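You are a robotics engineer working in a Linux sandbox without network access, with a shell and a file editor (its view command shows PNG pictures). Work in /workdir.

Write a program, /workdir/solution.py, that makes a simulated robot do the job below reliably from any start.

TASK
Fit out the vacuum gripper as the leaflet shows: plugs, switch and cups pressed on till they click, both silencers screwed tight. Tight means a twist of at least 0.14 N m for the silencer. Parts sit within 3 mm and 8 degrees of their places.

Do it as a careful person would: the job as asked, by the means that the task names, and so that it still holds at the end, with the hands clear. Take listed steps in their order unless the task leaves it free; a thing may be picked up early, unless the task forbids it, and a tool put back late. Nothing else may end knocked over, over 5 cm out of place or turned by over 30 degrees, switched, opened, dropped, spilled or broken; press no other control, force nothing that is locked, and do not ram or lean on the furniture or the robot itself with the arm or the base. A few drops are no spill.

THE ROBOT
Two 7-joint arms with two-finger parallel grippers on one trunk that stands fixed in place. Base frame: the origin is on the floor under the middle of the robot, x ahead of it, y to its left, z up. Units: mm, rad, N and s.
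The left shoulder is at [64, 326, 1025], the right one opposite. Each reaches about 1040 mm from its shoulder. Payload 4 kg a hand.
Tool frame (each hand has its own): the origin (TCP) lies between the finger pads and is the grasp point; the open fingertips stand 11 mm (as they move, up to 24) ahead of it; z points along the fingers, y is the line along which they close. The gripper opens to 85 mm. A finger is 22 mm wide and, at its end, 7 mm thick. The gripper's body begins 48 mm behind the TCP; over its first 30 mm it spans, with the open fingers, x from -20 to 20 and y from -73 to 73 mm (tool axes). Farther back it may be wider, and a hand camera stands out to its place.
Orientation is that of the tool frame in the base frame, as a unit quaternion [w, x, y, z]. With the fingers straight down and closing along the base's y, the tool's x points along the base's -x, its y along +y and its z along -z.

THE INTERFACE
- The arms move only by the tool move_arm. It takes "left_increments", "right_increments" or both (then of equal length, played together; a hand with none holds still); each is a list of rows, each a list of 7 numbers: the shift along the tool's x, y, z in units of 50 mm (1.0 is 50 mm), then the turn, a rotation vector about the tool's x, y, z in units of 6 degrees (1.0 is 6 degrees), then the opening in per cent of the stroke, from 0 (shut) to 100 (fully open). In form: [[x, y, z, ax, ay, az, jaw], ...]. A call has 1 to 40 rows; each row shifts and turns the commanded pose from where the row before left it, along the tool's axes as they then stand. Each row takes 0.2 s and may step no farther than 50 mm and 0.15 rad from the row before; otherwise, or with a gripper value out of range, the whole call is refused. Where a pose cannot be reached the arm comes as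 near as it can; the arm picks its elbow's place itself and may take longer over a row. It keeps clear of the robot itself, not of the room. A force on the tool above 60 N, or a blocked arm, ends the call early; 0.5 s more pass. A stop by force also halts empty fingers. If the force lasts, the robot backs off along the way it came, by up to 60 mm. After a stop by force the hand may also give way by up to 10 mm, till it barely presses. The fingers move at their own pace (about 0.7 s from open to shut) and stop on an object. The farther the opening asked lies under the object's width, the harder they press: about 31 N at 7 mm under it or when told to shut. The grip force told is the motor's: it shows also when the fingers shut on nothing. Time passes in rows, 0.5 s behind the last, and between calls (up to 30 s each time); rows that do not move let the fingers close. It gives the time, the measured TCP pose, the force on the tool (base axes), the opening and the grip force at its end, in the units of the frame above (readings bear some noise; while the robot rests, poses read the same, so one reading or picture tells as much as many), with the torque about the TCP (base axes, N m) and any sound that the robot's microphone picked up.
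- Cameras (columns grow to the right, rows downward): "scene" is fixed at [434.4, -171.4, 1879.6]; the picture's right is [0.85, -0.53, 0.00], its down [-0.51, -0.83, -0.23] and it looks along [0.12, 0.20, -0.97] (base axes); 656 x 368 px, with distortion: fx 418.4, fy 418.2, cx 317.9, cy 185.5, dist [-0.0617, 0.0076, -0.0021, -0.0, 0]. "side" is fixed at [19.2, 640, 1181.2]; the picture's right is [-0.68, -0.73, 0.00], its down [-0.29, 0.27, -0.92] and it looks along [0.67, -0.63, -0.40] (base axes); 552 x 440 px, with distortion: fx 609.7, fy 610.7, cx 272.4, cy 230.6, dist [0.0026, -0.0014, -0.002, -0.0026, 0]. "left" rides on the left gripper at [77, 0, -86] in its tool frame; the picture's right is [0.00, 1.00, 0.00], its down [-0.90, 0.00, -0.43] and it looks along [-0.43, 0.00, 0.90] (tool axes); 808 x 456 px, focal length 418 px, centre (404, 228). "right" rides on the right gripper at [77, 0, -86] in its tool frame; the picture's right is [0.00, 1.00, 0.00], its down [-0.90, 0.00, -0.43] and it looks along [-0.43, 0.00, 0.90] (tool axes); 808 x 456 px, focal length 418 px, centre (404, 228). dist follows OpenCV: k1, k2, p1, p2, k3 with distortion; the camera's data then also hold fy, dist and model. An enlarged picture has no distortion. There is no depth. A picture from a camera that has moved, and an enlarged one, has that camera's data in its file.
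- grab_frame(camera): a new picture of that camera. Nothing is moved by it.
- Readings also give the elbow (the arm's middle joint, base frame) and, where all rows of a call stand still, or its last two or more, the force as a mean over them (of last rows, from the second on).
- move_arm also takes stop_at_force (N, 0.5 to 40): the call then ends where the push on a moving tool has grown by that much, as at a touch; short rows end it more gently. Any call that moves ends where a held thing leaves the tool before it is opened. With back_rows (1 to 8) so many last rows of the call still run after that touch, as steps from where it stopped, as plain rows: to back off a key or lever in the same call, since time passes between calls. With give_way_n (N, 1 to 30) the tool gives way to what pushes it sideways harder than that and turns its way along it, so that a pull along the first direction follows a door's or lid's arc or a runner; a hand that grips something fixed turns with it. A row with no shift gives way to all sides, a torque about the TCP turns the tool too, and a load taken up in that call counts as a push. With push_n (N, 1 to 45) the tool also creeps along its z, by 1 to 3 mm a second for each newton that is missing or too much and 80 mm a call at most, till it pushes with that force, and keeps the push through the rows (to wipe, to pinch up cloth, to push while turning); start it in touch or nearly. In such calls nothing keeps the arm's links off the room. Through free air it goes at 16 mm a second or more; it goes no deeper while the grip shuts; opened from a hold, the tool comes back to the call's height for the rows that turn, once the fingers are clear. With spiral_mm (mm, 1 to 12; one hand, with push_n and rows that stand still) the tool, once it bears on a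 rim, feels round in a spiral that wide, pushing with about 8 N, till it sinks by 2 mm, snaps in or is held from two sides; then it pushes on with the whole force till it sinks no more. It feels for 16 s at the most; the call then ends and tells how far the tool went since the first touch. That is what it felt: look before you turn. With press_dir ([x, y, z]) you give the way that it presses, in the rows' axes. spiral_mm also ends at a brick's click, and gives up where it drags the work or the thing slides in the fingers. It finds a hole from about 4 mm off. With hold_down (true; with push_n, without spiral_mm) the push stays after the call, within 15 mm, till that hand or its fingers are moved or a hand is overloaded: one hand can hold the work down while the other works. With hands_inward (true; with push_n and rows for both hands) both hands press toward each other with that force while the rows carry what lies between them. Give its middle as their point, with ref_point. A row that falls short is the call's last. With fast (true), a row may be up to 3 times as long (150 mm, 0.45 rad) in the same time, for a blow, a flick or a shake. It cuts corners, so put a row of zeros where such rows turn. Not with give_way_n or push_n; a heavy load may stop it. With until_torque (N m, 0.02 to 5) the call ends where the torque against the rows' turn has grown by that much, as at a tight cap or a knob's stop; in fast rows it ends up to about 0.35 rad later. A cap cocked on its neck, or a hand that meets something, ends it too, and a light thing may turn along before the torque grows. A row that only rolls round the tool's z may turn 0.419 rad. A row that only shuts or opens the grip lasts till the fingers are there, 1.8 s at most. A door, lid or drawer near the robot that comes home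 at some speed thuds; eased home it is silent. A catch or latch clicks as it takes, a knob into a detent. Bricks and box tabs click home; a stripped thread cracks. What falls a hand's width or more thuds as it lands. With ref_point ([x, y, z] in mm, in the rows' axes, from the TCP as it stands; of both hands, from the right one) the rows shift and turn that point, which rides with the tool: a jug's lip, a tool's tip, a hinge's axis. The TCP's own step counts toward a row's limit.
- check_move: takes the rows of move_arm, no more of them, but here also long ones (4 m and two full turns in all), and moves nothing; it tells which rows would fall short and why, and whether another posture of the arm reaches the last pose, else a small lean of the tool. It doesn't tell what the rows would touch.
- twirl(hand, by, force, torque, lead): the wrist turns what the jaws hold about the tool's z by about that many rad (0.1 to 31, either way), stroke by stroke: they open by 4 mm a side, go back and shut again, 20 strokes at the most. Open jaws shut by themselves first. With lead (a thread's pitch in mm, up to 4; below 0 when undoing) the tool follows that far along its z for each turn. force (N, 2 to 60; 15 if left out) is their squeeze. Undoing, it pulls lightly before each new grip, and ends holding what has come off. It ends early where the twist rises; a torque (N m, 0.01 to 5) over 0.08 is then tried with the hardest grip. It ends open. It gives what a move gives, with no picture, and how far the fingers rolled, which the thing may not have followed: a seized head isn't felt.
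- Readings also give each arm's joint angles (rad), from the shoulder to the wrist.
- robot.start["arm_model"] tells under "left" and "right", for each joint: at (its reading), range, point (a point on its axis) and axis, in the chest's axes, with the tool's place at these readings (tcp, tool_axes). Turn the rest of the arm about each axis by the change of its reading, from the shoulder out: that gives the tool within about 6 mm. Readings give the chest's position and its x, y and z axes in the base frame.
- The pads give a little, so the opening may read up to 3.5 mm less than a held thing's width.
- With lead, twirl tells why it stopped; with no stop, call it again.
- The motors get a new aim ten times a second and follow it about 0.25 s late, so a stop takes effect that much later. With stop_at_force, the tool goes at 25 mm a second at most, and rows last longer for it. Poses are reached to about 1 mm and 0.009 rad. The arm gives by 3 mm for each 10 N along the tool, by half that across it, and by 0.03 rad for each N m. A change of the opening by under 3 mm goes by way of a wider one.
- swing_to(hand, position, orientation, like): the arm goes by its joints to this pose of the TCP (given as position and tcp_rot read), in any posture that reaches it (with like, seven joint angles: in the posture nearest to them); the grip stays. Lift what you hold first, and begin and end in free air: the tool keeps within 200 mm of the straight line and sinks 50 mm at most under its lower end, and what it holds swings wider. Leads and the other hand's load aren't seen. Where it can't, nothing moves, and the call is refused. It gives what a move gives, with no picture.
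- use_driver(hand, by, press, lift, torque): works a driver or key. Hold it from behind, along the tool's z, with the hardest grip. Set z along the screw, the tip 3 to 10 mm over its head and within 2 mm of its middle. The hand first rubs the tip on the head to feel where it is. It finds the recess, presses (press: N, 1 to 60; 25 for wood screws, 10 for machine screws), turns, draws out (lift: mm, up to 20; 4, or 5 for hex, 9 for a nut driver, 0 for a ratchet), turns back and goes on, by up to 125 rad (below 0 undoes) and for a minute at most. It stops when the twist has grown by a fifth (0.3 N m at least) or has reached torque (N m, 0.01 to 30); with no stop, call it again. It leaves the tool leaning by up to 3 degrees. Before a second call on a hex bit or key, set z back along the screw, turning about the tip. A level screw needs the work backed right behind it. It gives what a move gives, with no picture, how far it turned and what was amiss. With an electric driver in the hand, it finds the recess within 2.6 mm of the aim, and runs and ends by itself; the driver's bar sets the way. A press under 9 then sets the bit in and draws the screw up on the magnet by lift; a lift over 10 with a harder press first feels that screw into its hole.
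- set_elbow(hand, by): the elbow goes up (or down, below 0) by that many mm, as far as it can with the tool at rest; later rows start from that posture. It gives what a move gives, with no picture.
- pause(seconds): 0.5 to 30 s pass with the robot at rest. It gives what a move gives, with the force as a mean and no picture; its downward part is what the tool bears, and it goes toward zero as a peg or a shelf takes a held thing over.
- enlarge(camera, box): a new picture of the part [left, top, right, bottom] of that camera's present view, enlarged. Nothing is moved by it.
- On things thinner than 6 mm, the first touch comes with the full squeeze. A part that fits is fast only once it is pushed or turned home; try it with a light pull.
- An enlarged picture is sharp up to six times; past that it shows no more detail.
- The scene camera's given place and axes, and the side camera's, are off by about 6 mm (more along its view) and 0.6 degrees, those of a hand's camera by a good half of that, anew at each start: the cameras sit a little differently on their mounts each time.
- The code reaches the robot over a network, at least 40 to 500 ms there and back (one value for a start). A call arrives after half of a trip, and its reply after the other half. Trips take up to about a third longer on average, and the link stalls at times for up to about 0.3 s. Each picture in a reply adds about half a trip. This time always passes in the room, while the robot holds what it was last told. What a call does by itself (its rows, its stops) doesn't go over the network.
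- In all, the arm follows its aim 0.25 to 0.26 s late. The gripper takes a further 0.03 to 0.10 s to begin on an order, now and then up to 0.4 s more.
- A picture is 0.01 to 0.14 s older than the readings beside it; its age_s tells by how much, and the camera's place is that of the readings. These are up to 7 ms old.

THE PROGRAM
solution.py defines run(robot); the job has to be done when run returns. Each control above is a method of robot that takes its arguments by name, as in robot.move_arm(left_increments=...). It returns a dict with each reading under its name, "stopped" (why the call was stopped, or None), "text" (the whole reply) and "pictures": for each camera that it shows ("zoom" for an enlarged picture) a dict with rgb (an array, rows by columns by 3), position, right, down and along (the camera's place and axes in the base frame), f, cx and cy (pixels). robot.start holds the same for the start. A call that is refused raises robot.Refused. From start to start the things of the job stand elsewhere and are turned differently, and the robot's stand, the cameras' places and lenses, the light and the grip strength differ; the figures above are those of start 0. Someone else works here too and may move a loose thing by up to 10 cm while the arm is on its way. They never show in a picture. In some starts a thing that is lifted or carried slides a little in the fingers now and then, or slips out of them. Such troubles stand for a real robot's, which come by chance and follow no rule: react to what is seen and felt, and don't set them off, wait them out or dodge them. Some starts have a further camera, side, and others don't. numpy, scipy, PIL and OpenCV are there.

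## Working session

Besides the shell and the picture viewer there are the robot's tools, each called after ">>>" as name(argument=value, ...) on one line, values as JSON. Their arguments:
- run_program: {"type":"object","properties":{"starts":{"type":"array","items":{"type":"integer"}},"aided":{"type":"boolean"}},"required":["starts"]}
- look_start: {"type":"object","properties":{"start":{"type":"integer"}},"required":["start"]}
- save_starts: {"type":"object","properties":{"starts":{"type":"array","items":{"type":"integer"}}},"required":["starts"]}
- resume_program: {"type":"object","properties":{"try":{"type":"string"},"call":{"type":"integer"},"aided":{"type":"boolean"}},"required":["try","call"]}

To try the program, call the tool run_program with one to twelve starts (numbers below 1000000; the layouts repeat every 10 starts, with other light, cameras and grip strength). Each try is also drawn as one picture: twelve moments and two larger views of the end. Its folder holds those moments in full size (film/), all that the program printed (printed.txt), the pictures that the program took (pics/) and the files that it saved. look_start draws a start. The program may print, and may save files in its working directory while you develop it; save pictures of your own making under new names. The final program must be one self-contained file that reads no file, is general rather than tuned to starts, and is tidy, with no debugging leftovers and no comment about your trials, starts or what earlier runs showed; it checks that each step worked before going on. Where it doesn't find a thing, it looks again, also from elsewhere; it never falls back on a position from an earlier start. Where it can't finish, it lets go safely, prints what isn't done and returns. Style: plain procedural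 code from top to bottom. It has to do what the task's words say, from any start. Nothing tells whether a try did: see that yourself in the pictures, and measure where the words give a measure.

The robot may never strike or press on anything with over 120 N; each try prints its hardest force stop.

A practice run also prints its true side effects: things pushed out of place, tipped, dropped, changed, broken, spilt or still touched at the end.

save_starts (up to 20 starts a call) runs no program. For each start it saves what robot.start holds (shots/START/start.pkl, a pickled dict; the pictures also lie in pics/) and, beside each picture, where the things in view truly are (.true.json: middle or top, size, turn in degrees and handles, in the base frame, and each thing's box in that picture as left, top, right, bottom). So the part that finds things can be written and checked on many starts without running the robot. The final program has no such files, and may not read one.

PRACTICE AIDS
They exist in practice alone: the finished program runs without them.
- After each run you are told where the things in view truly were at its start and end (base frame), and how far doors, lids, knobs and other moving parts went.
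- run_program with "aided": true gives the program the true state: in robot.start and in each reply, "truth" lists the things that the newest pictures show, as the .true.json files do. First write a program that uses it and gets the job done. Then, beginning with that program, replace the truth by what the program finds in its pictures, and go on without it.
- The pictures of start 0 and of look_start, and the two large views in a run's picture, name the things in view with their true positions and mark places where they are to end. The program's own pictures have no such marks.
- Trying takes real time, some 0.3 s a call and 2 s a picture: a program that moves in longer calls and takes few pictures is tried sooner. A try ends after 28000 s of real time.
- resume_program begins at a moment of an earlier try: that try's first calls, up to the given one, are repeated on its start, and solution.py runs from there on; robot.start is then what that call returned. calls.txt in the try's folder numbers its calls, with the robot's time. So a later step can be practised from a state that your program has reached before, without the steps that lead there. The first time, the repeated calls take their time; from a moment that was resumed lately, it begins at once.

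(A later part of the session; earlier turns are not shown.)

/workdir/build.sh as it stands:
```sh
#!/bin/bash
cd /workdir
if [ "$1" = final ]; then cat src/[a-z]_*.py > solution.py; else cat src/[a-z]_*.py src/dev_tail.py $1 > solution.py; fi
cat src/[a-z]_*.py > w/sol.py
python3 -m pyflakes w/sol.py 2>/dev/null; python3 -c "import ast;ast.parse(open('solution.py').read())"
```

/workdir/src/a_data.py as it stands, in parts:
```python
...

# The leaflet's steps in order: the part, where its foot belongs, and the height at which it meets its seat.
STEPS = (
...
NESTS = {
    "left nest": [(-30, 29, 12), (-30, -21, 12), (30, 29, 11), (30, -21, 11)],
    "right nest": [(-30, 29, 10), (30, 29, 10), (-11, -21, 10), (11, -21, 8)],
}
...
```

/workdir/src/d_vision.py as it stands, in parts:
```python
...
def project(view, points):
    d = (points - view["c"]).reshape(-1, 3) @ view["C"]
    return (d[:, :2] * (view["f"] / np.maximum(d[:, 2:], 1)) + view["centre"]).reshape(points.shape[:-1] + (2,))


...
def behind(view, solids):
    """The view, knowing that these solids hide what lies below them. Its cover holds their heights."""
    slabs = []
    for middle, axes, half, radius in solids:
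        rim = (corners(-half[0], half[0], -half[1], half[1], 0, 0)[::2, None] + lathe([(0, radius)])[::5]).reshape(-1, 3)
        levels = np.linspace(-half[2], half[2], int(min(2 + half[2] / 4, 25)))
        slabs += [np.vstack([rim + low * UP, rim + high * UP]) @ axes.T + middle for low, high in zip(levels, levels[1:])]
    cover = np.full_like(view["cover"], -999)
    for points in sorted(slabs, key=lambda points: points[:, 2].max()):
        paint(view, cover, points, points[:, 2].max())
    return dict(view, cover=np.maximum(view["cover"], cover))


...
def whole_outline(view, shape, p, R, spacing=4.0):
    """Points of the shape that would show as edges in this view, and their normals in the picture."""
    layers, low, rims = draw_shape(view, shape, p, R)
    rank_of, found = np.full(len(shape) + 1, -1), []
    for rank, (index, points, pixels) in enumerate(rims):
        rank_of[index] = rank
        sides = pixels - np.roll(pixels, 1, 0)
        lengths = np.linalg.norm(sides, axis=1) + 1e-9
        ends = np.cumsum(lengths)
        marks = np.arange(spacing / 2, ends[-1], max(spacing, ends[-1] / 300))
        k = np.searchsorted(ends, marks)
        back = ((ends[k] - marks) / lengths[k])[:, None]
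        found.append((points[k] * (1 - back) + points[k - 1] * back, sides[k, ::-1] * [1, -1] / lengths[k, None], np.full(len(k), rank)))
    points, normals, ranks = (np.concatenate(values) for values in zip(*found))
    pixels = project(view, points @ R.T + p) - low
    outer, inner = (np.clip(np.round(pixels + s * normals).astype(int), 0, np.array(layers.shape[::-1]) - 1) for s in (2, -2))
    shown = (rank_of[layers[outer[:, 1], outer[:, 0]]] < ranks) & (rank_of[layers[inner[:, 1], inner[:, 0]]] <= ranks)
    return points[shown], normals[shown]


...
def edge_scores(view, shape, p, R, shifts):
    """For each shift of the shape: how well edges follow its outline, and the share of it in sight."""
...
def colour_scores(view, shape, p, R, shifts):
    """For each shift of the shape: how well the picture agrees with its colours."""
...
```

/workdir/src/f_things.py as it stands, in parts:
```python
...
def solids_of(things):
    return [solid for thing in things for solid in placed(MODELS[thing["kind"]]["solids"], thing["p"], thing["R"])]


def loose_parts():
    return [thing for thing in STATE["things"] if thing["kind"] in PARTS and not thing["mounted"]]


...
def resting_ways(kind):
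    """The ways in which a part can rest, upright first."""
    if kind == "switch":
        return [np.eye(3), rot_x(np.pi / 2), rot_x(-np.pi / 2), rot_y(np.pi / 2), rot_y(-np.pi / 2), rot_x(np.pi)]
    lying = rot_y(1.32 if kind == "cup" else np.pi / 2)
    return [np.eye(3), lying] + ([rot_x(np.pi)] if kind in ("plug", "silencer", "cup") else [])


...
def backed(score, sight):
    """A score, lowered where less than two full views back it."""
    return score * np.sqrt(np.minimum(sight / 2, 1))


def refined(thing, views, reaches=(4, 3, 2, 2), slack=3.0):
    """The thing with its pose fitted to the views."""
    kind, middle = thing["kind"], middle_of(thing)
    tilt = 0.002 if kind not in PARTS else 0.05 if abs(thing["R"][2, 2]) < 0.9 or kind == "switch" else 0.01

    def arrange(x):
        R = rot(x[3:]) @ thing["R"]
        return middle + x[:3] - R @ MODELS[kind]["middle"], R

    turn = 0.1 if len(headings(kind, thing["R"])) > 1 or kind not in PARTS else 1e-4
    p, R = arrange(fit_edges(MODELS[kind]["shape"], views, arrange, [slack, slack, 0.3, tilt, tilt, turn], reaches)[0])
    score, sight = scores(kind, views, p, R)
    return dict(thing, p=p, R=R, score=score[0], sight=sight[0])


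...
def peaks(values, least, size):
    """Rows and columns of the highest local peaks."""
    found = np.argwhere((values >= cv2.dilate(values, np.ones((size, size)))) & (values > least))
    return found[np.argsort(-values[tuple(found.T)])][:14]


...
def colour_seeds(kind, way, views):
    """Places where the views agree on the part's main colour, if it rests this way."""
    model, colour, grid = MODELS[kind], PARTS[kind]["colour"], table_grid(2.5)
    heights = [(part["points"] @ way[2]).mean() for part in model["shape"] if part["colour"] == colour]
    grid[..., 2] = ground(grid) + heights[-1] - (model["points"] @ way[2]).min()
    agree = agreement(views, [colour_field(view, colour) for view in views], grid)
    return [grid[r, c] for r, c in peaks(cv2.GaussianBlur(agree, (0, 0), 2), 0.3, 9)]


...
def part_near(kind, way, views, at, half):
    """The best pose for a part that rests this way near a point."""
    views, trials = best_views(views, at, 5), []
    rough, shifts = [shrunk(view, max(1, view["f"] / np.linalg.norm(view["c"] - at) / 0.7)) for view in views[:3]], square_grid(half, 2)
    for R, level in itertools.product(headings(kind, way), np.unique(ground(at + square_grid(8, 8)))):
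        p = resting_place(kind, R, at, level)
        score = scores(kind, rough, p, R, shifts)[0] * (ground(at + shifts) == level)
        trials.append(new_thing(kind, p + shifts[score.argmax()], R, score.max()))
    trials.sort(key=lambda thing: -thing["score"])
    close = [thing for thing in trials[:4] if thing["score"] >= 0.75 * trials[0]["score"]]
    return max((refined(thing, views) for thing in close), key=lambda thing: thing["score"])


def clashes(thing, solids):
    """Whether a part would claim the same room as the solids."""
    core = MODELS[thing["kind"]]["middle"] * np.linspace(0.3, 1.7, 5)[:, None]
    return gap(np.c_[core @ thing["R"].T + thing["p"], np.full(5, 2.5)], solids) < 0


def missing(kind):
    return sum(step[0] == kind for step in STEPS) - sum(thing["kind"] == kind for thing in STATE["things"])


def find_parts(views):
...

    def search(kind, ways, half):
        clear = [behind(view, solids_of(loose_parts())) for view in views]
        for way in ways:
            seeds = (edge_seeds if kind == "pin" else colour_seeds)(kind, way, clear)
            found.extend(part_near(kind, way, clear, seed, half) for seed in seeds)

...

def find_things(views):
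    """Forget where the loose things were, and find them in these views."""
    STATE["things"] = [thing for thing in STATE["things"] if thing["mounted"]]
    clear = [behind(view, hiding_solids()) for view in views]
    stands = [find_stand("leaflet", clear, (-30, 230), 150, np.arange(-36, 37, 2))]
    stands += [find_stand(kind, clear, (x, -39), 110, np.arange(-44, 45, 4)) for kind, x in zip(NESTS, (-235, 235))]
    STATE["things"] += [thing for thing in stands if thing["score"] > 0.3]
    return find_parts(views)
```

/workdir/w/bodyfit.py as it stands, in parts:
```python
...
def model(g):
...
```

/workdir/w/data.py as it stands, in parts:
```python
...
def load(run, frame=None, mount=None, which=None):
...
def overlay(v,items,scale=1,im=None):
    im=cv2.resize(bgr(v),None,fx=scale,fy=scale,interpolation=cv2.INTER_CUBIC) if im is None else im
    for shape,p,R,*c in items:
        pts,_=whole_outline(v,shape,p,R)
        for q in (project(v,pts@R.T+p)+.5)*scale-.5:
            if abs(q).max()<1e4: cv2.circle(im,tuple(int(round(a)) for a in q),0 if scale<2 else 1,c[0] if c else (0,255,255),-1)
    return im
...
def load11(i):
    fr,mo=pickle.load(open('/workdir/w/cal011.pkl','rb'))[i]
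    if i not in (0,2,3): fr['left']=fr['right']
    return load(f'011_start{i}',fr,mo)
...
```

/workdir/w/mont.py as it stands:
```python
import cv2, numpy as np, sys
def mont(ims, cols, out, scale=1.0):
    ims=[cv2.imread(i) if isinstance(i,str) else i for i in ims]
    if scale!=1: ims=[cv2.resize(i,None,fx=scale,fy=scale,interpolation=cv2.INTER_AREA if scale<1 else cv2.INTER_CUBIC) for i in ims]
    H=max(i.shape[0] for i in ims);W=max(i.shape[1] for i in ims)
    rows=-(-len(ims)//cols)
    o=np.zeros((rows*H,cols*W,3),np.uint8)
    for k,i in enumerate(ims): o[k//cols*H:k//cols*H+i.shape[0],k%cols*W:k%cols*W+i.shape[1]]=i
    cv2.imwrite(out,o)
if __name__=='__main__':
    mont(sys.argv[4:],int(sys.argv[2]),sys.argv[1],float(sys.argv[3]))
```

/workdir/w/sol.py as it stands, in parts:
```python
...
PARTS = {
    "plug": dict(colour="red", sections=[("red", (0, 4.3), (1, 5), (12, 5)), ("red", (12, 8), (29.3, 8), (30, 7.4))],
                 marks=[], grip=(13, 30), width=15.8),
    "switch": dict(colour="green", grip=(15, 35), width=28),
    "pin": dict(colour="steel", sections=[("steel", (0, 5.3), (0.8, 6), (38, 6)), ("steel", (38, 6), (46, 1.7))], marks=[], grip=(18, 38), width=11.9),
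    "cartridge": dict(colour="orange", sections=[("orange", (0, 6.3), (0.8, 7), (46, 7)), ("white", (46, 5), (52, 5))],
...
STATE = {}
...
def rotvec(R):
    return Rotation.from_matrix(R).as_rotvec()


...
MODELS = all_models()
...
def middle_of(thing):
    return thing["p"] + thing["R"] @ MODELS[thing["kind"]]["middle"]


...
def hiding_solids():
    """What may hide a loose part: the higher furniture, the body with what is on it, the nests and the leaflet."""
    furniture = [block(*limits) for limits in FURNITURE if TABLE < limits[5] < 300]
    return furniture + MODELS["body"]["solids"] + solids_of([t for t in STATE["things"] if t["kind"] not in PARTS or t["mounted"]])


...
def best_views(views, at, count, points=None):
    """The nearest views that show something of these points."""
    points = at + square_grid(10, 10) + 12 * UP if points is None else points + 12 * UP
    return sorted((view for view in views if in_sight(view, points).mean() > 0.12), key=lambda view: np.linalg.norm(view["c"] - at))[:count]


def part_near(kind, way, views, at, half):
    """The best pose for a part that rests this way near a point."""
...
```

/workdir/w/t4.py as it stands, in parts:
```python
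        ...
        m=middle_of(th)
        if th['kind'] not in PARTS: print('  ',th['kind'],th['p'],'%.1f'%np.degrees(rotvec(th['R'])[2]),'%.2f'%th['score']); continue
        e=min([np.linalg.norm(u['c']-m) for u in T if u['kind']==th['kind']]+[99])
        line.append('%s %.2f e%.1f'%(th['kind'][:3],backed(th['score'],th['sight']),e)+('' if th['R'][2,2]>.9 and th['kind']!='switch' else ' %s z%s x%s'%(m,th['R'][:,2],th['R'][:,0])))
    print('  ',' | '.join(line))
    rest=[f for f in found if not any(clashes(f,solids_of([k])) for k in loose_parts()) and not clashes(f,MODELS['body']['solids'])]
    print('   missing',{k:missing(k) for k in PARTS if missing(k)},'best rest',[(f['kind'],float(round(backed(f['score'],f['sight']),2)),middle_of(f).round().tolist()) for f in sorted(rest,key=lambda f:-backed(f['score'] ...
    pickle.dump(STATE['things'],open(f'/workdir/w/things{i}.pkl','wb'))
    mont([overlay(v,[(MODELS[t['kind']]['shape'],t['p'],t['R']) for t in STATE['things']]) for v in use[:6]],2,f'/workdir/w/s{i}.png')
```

```bash
cd /workdir && sed -i 's/if thing\["score"\] >= 0.75 \* trials\[0\]\["score"\]\]/if thing["score"] > trials[0]["score"] - 0.12]/' src/f_things.py && ./build.sh; cd w; (OMP_NUM_THREADS=1 python3 t4.py 0 1 2 3 4 > o1 &  OMP_NUM_THREADS=1 python3 t4.py 5 6 7 8 9 > o2; wait); cat o1 o2 | cut -c1-560
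```

```text
start 0 61.6s
   leaflet [-79.95 210.28 -48.84] -2.0 0.93
   left nest [-234.75  -39.19  -50.45] 0.0 0.86
   right nest [242.91 -38.72 -50.6 ] -3.0 0.69
   plu 0.85 e0.9 | cup 0.81 e1.3 | cup 0.79 e1.4 | cup 0.75 e0.8 | car 0.75 e0.6 | car 0.74 e0.8 | cup 0.66 e1.0 | swi 0.65 e1.3 [316.19  23.78 -36.02] z[ 0.47  0.88 -0.01] x[-0.88  0.47  0.03] | sle 0.87 e0.9 | sle 0.82 e1.0 | sle 0.79 e1.2 | sil 0.76 e1.7 | sle 0.75 e1.2 | sil 0.75 e0.8 | pin 0.57 e1.4 | pin 0.53 e1.2 | plu 0.43 e9.9 [ 456.87 -157.8   -42.03] z[ 0.53 -0.84 -0.12] x[-0.06  0.1  -0.99]
   missing {} best rest [('pin', 0.45, [-90.0, 84.0, -44.0]), ('pin', 0.43, [24.0, -75.0, -44.0]), ('pin', 0.42, [-7.0, -75.0, -43.0])]
start 1 56.8s
   leaflet [-54.19 176.55 -52.31] 10.8 0.91
   left nest [-235.08  -39.17  -50.54] 0.0 0.84
   right nest [234.79 -39.73 -50.52] 0.1 0.75
   cup 0.89 e1.4 | cup 0.86 e1.5 | cup 0.84 e1.5 | cup 0.83 e1.5 | plu 0.77 e0.9 | plu 0.76 e1.1 | car 0.71 e1.1 | car 0.64 e0.5 | sle 0.86 e0.6 | sle 0.83 e1.4 | sle 0.83 e0.7 | sle 0.81 e1.2 | sil 0.68 e1.0 | sil 0.68 e1.1 | pin 0.60 e1.3 | pin 0.51 e1.1 | swi 0.35 e99.0 [452.46  25.76 -31.78] z[ 0.06 -0.05  1.  ] x[-0.63  0.77  0.08]
   missing {} best rest [('pin', 0.49, [-124.0, 43.0, -44.0]), ('pin', 0.47, [125.0, 30.0, -44.0]), ('pin', 0.47, [-14.0, -68.0, 6.0])]
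start 2 60.0s
   leaflet [-62.03 168.4  -48.72] -0.6 0.94
   left nest [-219.23  -13.55  -50.34] -18.9 0.82
   right nest [234.87 -39.53 -50.58] -0.0 0.75
   cup 0.87 e1.3 | cup 0.84 e1.7 | cup 0.80 e1.4 | plu 0.79 e1.7 | car 0.70 e0.6 | cup 0.66 e1.4 | plu 0.62 e2.0 | car 0.58 e0.8 | sle 0.89 e0.8 | sil 0.81 e1.4 | sle 0.80 e1.0 | sle 0.78 e1.3 | sle 0.76 e1.1 | sil 0.76 e1.2 | pin 0.57 e1.9 | pin 0.50 e99.0 [ 16.89  82.85 -43.54] z[1.   0.02 0.  ] x[ 0.    0.02 -1.  ] | swi 0.32 e99.0 [234.75  84.92 -31.99] z[ 0.04 -0.03  1.  ] x[-0.01  1.    0.03]
   missing {} best rest [('pin', 0.49, [-78.0, 84.0, -44.0]), ('pin', 0.49, [-299.0, -118.0, -27.0]), ('pin', 0.47, [-88.0, 84.0, -44.0])]
start 3 54.6s
   leaflet [-17.28 166.78 -48.69] -20.2 0.88
   left nest [-235.03  -39.13  -50.78] 0.0 0.83
   right nest [234.67 -39.66 -50.46] -0.0 0.75
   cup 0.85 e1.4 | plu 0.82 e1.0 | cup 0.81 e1.1 | cup 0.81 e1.3 | cup 0.79 e1.7 | plu 0.72 e1.5 | car 0.70 e1.5 | car 0.59 e1.1 | sle 0.83 e1.4 | sle 0.81 e1.2 | sle 0.80 e1.5 | sil 0.75 e1.2 | sle 0.73 e1.0 | sil 0.57 e1.3 | pin 0.56 e1.5 | pin 0.53 e1.5
   missing {'switch': 1} best rest [('pin', 0.45, [-49.0, -75.0, -43.0]), ('pin', 0.43, [72.0, -76.0, -44.0]), ('pin', 0.43, [92.0, -88.0, -44.0])]
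start 4 63.1s
   leaflet [-33.94 210.49 -49.16] -5.1 0.97
   left nest [-184.5   -45.31  -50.46] -2.0 0.79
   right nest [234.82 -39.72 -50.34] -0.0 0.74
   cup 0.88 e1.0 | cup 0.82 e1.6 | cup 0.81 e1.5 | cup 0.81 e0.8 | car 0.79 e0.5 | plu 0.67 e1.4 | car 0.66 e1.4 | sle 0.86 e0.7 | sle 0.84 e1.0 | sle 0.83 e1.2 | sle 0.79 e1.2 | sil 0.72 e1.1 | sil 0.68 e0.6 | pin 0.63 e1.6 | plu 0.55 e4.3 [  92.53 -179.92  -34.86] z[ 0.  0. -1.] x[ 1. -0.  0.] | pin 0.55 e99.0 [-72.37 -87.07 -44.04] z[-1.    0.02 -0.03] x[ 0.03 -0.02 -1.  ] | swi 0.30 e99.0 [ 346.68 -112.63  -31.44] z[0.09 0.03 1.  ] x[-0.85 -0.51  0.09]
   missing {} best rest [('pin', 0.54, [-148.0, 49.0, -27.0]), ('pin', 0.49, [124.0, 44.0, -44.0]), ('pin', 0.48, [-27.0, -88.0, -44.0])]
start 5 64.2s
   leaflet [ -5.84 221.36 -48.9 ] 4.9 0.95
   left nest [-224.1   -74.37  -50.78] 3.7 0.85
   right nest [234.83 -39.44 -50.23] 0.0 0.70
   cup 0.87 e1.2 | cup 0.81 e1.5 | cup 0.80 e1.5 | cup 0.79 e1.0 | plu 0.77 e1.3 | plu 0.65 e1.7 | car 0.57 e0.8 | car 0.67 e0.9 [-298.81 -173.43  -43.06] z[-0.99 -0.11 -0.04] x[ 0.04 -0.   -1.  ] | sle 0.80 e1.0 | sil 0.76 e1.1 | sil 0.75 e1.3 | sle 0.71 e0.7 | sle 0.71 e0.6 | sle 0.69 e1.0 | pin 0.68 e2.1 [-265.06    0.91  -44.65] z[-0.09  1.   -0.  ] x[-0.03 -0.01 -1.  ] | pin 0.51 e99.0 [  74.32 -124.11  -44.27] z[ 0.4  -0.91  0.07] x[ 0.01 -0.07 -1.  ] | swi 0.47 e99.0 [  91.79 -104.94  -32.14] z[ 0.02 -0.03  1.  ] x[-0.4   0.92  0.04]
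   missing {} best rest [('pin', 0.49, [-90.0, 78.0, -44.0]), ('pin', 0.48, [-169.0, -161.0, -27.0]), ('pin', 0.43, [123.0, -81.0, -44.0])]
start 6 30.6s
   leaflet [ 58.21 198.39 -48.62] 3.9 0.93
   left nest [-234.97  -39.37  -50.44] 0.1 0.84
   right nest [251.29 -50.09 -50.64] -4.1 0.74
   cup 0.86 e0.9 | cup 0.84 e1.7 | cup 0.81 e1.2 | cup 0.81 e1.2 | car 0.77 e1.1 | plu 0.77 e1.1 | plu 0.73 e1.1 | car 0.72 e0.5 | swi 0.66 e99.0 [ 206.56 -133.44  -28.85] z[-0.15 -0.99  0.01] x[-0.06 -0.   -1.  ] | sle 0.84 e1.0 | sle 0.83 e1.2 | sle 0.81 e1.0 | sil 0.80 e0.9 | sle 0.76 e1.5 | sil 0.71 e1.2 | pin 0.59 e1.6 | pin 0.59 e1.0
   missing {} best rest [('pin', 0.37, [240.0, -74.0, -21.0]), ('pin', 0.28, [111.0, -82.0, -27.0]), ('pin', 0.24, [63.0, 202.0, -27.0])]
start 7 58.8s
   leaflet [  3.18 204.56 -52.01] 6.3 0.90
   left nest [-234.82  -39.45  -50.92] 0.0 0.84
   right nest [234.96 -39.78 -50.12] 0.0 0.75
   cup 0.86 e1.0 | cup 0.85 e1.3 | cup 0.81 e1.0 | cup 0.81 e0.9 | plu 0.79 e1.3 | plu 0.77 e1.0 | car 0.75 e0.7 | car 0.67 e0.9 | sle 0.88 e1.1 | sle 0.83 e1.2 | sle 0.81 e1.0 | sil 0.77 e0.5 | sle 0.73 e1.1 | sil 0.58 e1.1 | pin 0.66 e1.1 | pin 0.54 e0.4
   missing {'switch': 1} best rest [('pin', 0.48, [125.0, 29.0, -44.0]), ('pin', 0.48, [-3.0, -68.0, 5.0]), ('pin', 0.46, [-59.0, -93.0, -44.0])]
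start 8 68.0s
   leaflet [-34.82 153.32 -48.72] 11.9 0.97
   left nest [-232.24  -33.35  -50.79] 3.5 0.83
   right nest [149.14 -30.38 -50.87] -9.6 0.60
   cup 0.81 e1.5 | cup 0.80 e1.4 | cup 0.78 e0.5 | plu 0.77 e1.2 | car 0.73 e0.4 | plu 0.71 e0.7 | car 0.70 e1.2 | cup 0.66 e0.9 | swi 0.64 e99.0 [248.8  -27.66 -36.28] z[ 1.    0.02 -0.05] x[ 0.02 -1.   -0.01] | sle 0.84 e0.2 | sil 0.72 e0.6 | sle 0.71 e0.7 | sil 0.70 e0.7 | sle 0.60 e0.5 | pin 0.60 e1.5 | pin 0.64 e99.0 [-84.99  79.35 -43.9 ] z[1.   0.02 0.  ] x[ 0.    0.03 -1.  ] | sle 0.54 e0.8
   missing {} best rest [('pin', 0.57, [76.0, 79.0, -44.0]), ('pin', 0.57, [16.0, 79.0, -44.0]), ('pin', 0.57, [41.0, 79.0, -44.0])]
start 9 84.9s
   leaflet [ 53.36 179.77 -49.13] 1.2 0.96
   left nest [-234.95  -39.45  -50.76] 0.0 0.87
   right nest [234.74 -39.78 -50.38] 0.0 0.75
   cup 0.84 e2.2 | cup 0.84 e1.8 | cup 0.83 e2.3 | plu 0.81 e1.8 | car 0.79 e1.8 | plu 0.76 e1.8 | car 0.74 e1.8 | cup 0.67 e1.9 | sle 0.86 e1.5 | sle 0.85 e1.1 | sil 0.81 e2.1 | sle 0.60 e1.4 | sle 0.54 e1.3 | pin 0.51 e99.0 [ 60.02  78.38 -43.85] z[-1.    0.01 -0.02] x[ 0.02  0.   -1.  ] | pin 0.50 e86.6 [-41.14 -75.22 -43.62] z[ 1.   -0.01 -0.  ] x[-0.  0. -1.] | sil 0.49 e1.5
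   missing {'switch': 1} best rest [('pin', 0.44, [-35.0, 78.0, -44.0]), ('pin', 0.43, [7.0, -75.0, -44.0]), ('pin', 0.43, [-152.0, -115.0, -27.0])]
```

```bash
cd /workdir/w && cat > t5.py <<'E'
from data import *
ims=[]
for i in (1,2,5):
    d,vs=load11(i)
    vs=[v for v in vs if v['hand'] and v['entry']['frame'][v['hand']][0].any()]; use=vs[-6:]+vs[:1]
    th=pickle.load(open(f'things{i}.pkl','rb')); STATE['things']=[t for t in th if t['kind'] not in PARTS]
    use=[behind(v,hiding_solids()) for v in use]
    f=[t for t in th if t['kind']=='switch'][0]; sh=MODELS['switch']['shape']
    f=part_near('switch',np.eye(3),use,f['p'],10); print(f)
    for v in best_views(use,f['p'],3):
        print(edge_scores(v,sh,f['p'],f['R'],np.zeros((1,3))),colour_scores(v,sh,f['p'],f['R'],np.zeros((1,3))))
        q=project(v,middle_of(f)); im=overlay(v,[(sh,f['p'],f['R'])],4); ims.append(cv2.getRectSubPix(im,(330,330),tuple(map(float,q*4))))
mont(ims,5,'a.png')
E
python3 t5.py
```

```text
{'kind': 'switch', 'p': array([448.78,  29.92, -49.7 ]), 'R': array([[ 0.61,  0.79,  0.03],
       [-0.79,  0.61, -0.01],
       [-0.03, -0.02,  1.  ]]), 'score': np.float64(0.6932683368214856), 'mounted': False, 'sight': np.float64(1.9878048780487805)}
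(array([0.85]), array([0.99])) [0.82]
(array([0.83]), array([1.])) [0.84]
{'kind': 'switch', 'p': array([234.48,  89.42, -49.81]), 'R': array([[ 0.  , -1.  ,  0.03],
       [ 1.  ,  0.  ,  0.01],
       [-0.01,  0.03,  1.  ]]), 'score': np.float64(0.6030979397819225), 'mounted': False, 'sight': np.float64(4.766666666666667)}
(array([0.82]), array([1.])) [0.75]
(array([0.77]), array([1.])) [0.83]
(array([0.79]), array([1.])) [0.68]
{'kind': 'switch', 'p': array([  90.52, -102.79,  -49.5 ]), 'R': array([[-0.4 , -0.92,  0.02],
       [ 0.92, -0.4 , -0.03],
       [ 0.04,  0.01,  1.  ]]), 'score': np.float64(0.549673843907099), 'mounted': False, 'sight': np.float64(3.5903030773720426)}
(array([0.74]), array([0.89])) [0.72]
(array([0.79]), array([1.])) [0.74]
(array([0.77]), array([0.69])) [0.77]
```

View /workdir/w/a.png

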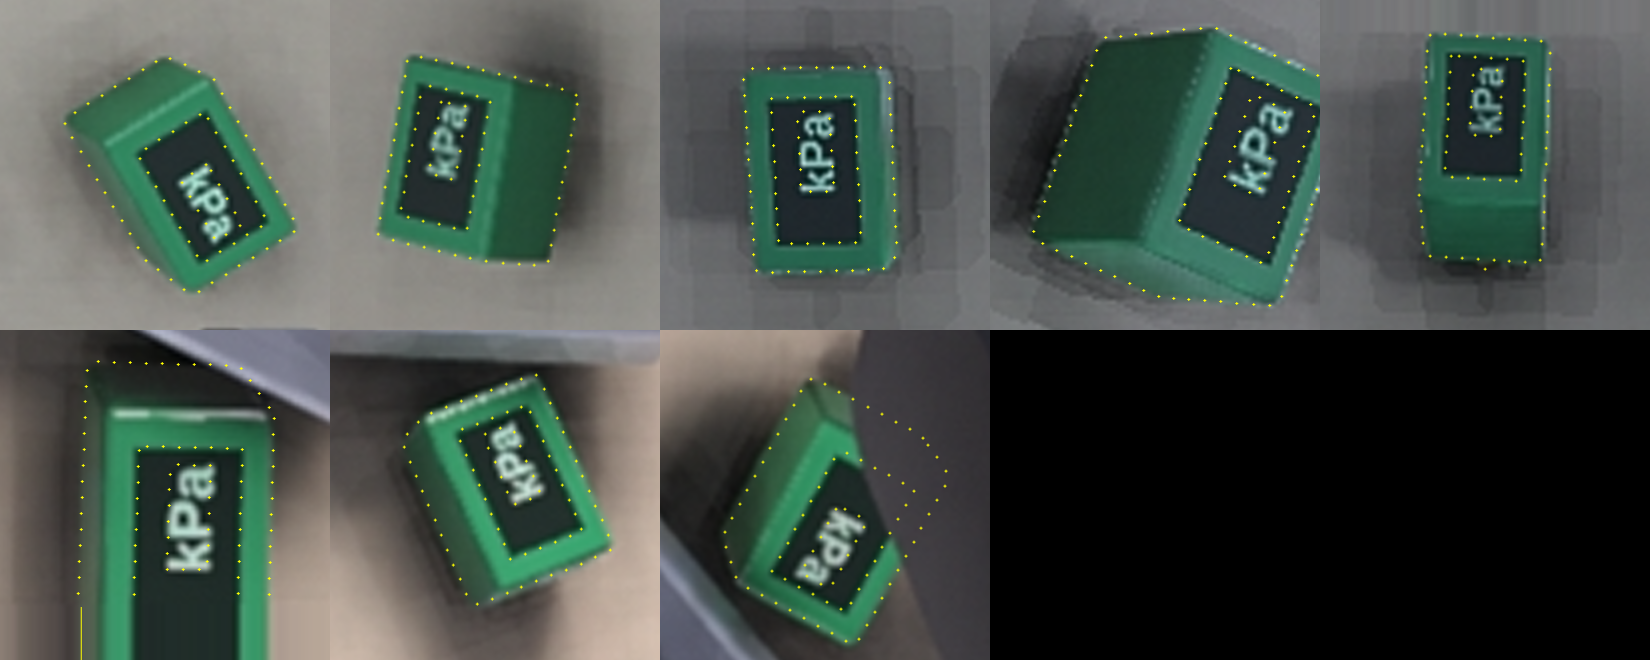

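```bash
cd /workdir && python3 - <<'E'
s=open('src/d_vision.py').read()
s=s.replace('''np.maximum(view["cover"], cover))''','''np.maximum(view["cover"], cv2.dilate(cover, np.ones((5, 5)))))''')
s=s.replace('''        rank_of[index] = rank
''','''        rank_of[index] = rank
        if shape[index]["colour"] == "letters":
            continue
''')
open('src/d_vision.py','w').write(s)
s=open('src/f_things.py').read()
s=s.replace('''peaks(cv2.GaussianBlur(agree, (0, 0), 2), 0.3, 9)]''','''peaks(cv2.GaussianBlur(agree, (0, 0), np.ptp(model["points"][:, 0]) / 9), 0.28, 9)]''')
s=s.replace('''0.05 if abs(thing["R"][2, 2]) < 0.9 or kind == "switch" else 0.01''','''0.03 if abs(thing["R"][2, 2]) < 0.9 else 0.005''')
a=s.index('    def search(kind'); b=s.index('def find_things')
s=s[:a]+'''    def search(kinds, upright):
        clear = [behind(view, solids_of(loose_parts())) for view in views]
        for kind in filter(missing, kinds):
            for way in resting_ways(kind)[:1] if upright else resting_ways(kind)[1:]:
                seeds = (edge_seeds if kind == "pin" else colour_seeds)(kind, way, clear)
                found.extend(part_near(kind, way, clear, seed, 8 if upright else 12) for seed in seeds)

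    def accept(least):
        for thing in sorted(found, key=lambda thing: -merit(thing)):
            taken = MODELS["body"]["solids"] + solids_of([known for known in STATE["things"] if known["kind"] not in NESTS])
            if merit(thing) > least and missing(thing["kind"]) and not clashes(thing, taken):
                STATE["things"].append(thing)

    for kinds in (("cup", "plug", "cartridge", "switch"), ("silencer", "sleeve"), ("pin",)):
        for upright in (True, False):
            search(kinds, upright)
            accept(SURE)
    accept(0.33)
    return found


'''+s[b:]
s=s.replace('''def refined(''','''def merit(thing):
    """How well a find is borne out. Shiny pins show poorly, and most parts stand upright."""
    standing = thing["R"][2, 2] > 0.9
    return backed(thing["score"], thing["sight"]) + standing * (0.15 if thing["kind"] == "pin" else 0.06)


def refined(''')
open('src/f_things.py','w').write(s)
s=open('src/a_data.py').read()
s=s.replace('''# The leaflet's steps''','''# The merit from which a find counts as sure.
SURE = 0.57

# The leaflet's steps''')
open('src/a_data.py','w').write(s)
s=open('w/t4.py').read()
s=s.replace("backed(f['score'],f['sight'])","merit(f)").replace("backed(th['score'],th['sight'])","merit(th)").replace("print('  ',th['kind'],th['p'],'%.1f'%np.degrees(rotvec(th['R'])[2]),'%.2f'%th['score']); ","")
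s=s.replace("        line.append(","        if e>2.5 or merit(th)<.62 or th['kind']=='pin': line.append(").replace("('' if th['R'][2,2]>.9 and th['kind']!='switch' else ' %s z%s x%s'%(m,th['R'][:,2],th['R'][:,0]))","(' %s z%s'%(m.round(),th['R'][:,2].round(1)) if e>2.5 else '')")
open('w/t4.py','w').write(s)
E
./build.sh; cd w; (OMP_NUM_THREADS=1 python3 t4.py 0 1 2 3 4 > o1 &  OMP_NUM_THREADS=1 python3 t4.py 5 6 7 8 9 > o2; wait); cat o1 o2 | cut -c1-560
```

```text
start 0 38.6s
   pin 0.71 e1.4 | pin 0.68 e1.2 | plu 0.48 e1.0
   missing {} best rest [('pin', 0.47, [235.0, -67.0, -21.0]), ('pin', 0.4, [215.0, 194.0, -27.0]), ('pin', 0.37, [212.0, -19.0, -21.0])]
start 1 28.3s
   swi 0.80 e99.0 [450.  30. -32.] z[ 0. -0.  1.] | pin 0.74 e1.3 | pin 0.66 e1.2
   missing {} best rest [('pin', 0.53, [227.0, -67.0, -21.0]), ('pin', 0.4, [205.0, -19.0, -21.0]), ('pin', 0.4, [246.0, -67.0, -21.0])]
start 2 31.0s
   swi 0.71 e99.0 [235.  90. -32.] z[0. 0. 1.] | pin 0.73 e1.9 | pin 0.63 e1.7
   missing {} best rest [('pin', 0.49, [-295.0, -193.0, -27.0]), ('pin', 0.47, [242.0, -127.0, -27.0]), ('pin', 0.43, [-293.0, -163.0, -27.0])]
start 3 27.1s
   swi 0.68 e99.0 [190.  46. -31.] z[0. 0. 1.] | pin 0.71 e1.5 | pin 0.68 e1.5
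   missing {} best rest [('pin', 0.52, [227.0, -69.0, -21.0]), ('pin', 0.46, [-14.0, -173.0, -27.0]), ('pin', 0.42, [203.0, -19.0, -21.0])]
start 4 27.1s
   swi 0.70 e99.0 [ 342. -115.  -31.] z[ 0. -0.  1.] | pin 0.77 e1.6 | pin 0.69 e1.7
   missing {} best rest [('pin', 0.55, [228.0, -68.0, -21.0]), ('pin', 0.46, [246.0, -66.0, -21.0]), ('pin', 0.43, [85.0, -192.0, -27.0])]
start 5 54.2s
   swi 0.67 e99.0 [  91. -104.  -31.] z[ 0. -0.  1.] | pin 0.63 e1.0 | pin 0.68 e1.6
   missing {} best rest [('pin', 0.56, [83.0, -119.0, -44.0]), ('pin', 0.55, [80.0, -111.0, -44.0]), ('pin', 0.51, [227.0, -68.0, -21.0])]
start 6 32.5s
   swi 0.65 e99.0 [ 207. -134.  -29.] z[-0.1 -1.   0. ] | pin 0.75 e1.5 | pin 0.74 e1.1
   missing {} best rest [('pin', 0.45, [240.0, -74.0, -21.0]), ('pin', 0.42, [-335.0, 97.0, -27.0]), ('pin', 0.38, [-119.0, -67.0, 23.0])]
start 7 26.9s
   swi 0.71 e99.0 [ 194. -156.  -31.] z[ 0. -0.  1.] | pin 0.81 e1.0 | pin 0.69 e0.5
   missing {} best rest [('pin', 0.6, [228.0, -69.0, -21.0]), ('pin', 0.49, [246.0, -67.0, -21.0]), ('pin', 0.43, [205.0, -19.0, -21.0])]
start 8 34.5s
   swi 0.68 e99.0 [249. -28. -36.] z[ 1.  0. -0.] | sle 0.60 e0.7 | pin 0.75 e1.5 | pin 0.63 e1.2
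   missing {} best rest [('pin', 0.38, [187.0, -18.0, -21.0]), ('pin', 0.37, [162.0, -63.0, -21.0]), ('pin', 0.35, [31.0, 35.0, 23.0])]
start 9 58.4s
   swi 0.72 e99.0 [ 349. -116.  -32.] z[ 0. -0.  1.] | sle 0.60 e1.3 | pin 0.58 e1.6 | sil 0.56 e1.5 | pin 0.54 e1.6
   missing {} best rest [('pin', 0.51, [77.0, 176.0, -44.0]), ('pin', 0.48, [228.0, -68.0, -21.0]), ('pin', 0.48, [-256.0, -89.0, -40.0])]
```

```bash
cd /workdir && grep -l pop runs/*/printed.txt; f=$(grep -l "'pop'" runs/*/printed.txt | head -1); grep -n -B7 -A5 "'pop'" $f | cut -c1-260 | head -40; grep -n -i "twirl\|until_t" runs/010_start7/printed.txt runs/009_start7/printed.txt | cut -c1-330 | head -12
```

```text
runs/009_start7/printed.txt
14-  above      t32.7 uvz [ 49.5 -49.5  54.5] d [-0.9  0.8  0.1] F [0.4 0.  0.2] T [0.0, -0.02, 0.0] op 15.8 40.0 {}
15-  touch      t34.7 uvz [ 50.4 -50.   39.6] d [-0.1  0.2  2.2] F [-0.4 -0.1  1.1] T [0.04, -0.02, -0.01] op 15.8 40.4 {'stopped': "stopped in row 5 (right hand): the force on the tool changed by as much as was asked; the commanded pose now lies on the row's 
16-  spiral     t52.3 uvz [ 50.2 -49.9  39.7] d [-0.1  0.1  0.1] F [-1.  -2.1  8. ] T [0.04, 0.11, -0.01] op 15.8 39.0 {'the right tool went since the first touch': [0.2, -0.1, 0.2]}
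17-  push15     t54.3 uvz [ 50.3 -50.   39.6] d [ 0.1 -0.1 -0.1] F [ 4.9 -5.3 13.8] T [0.1, 0.2, 0.04] op 15.8 40.4 {}
18-  push20     t56.2 uvz [ 50.3 -50.   39.5] d [ 0.   0.  -0.1] F [ 4.9 -6.8 19.4] T [0.03, 0.26, -0.02] op 15.8 40.0 {}
19-  push25     t58.1 uvz [ 50.2 -50.2  39.5] d [-0.1 -0.2  0. ] F [ 5.4 -8.2 24.1] T [0.03, 0.21, 0.03] op 15.7 40.0 {}
20-  push30     t60.1 uvz [ 50.2 -50.   39.2] d [-0.   0.1 -0.3] F [ 6.2 -9.9 29.6] T [0.06, 0.23, 0.0] op 15.7 39.5 {}
21:  push40     t62.0 uvz [ 50.1 -49.3  37.9] d [-0.1  0.7 -1.3] F [  7.3 -11.5  37.5] T [0.12, 0.38, -0.01] op 15.7 39.8 {'heard': 'pop'}
22-   truth plug [ 50.6 -49.5  16.7] {'size': [16.0, 16.0, 30.0], 'yaw': -35.0, 'tilt': 0, 'foot_top_z': [792.0, 822.0]}
23-  open       t65.1 uvz [ 50.1 -49.1  37.9] d [0.1 0.2 0. ] F [0.1 0.  0. ] T [-0.02, -0.04, -0.02] op 28.3 0.1 {}
24-  move       t66.8 uvz [ 49.2 -48.6  89.4] d [ -0.9   0.7 -18.5] F [-1.3 -0.1  0.9] T [0.02, 0.01, 0.01] op 28.3 0.0 {}
25-   truth plug [ 50.6 -49.5  16.7] {'size': [16.0, 16.0, 30.0], 'yaw': -35.0, 'tilt': 0, 'foot_top_z': [792.0, 822.0]}
26-  move       t68.8 uvz [ 50.4 -49.  122. ] d [ 0.4  1.  -8. ] F [-0.4 -0.1  0.3] T [-0.01, 0.01, -0.02] op 28.3 0.0 {}
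runs/009_start7/printed.txt:128:  twirl      t295.6 uvz [15.  47.7 59.8] d [0. 0. 0.] F [-0.1  0.1 -0. ] T [-0.01, 0.01, 0.04] op 43.0 0.0 {'stops so far': '1, the hardest at 64 N', 'fingers rolled': 3.002, 'strokes': 3}
runs/009_start7/printed.txt:146:  twirl      t314.2 uvz [14.4 47.8 59.4] d [0. 0. 0.] F [ 0.1 -0.1  0.1] T [0.01, 0.03, -0.02] op 44.2 0.0 {'stops so far': '1, the hardest at 64 N', 'fingers rolled': 3.002, 'strokes': 3}
runs/009_start7/printed.txt:149:  twirl      t332.3 uvz [15.5 47.8 59. ] d [0. 0. 0.] F [ 0.1 -0.1 -0. ] T [0.02, 0.02, 0.0] op 44.2 0.0 {'stops so far': '1, the hardest at 64 N', 'fingers rolled': 3.002, 'strokes': 2}
```

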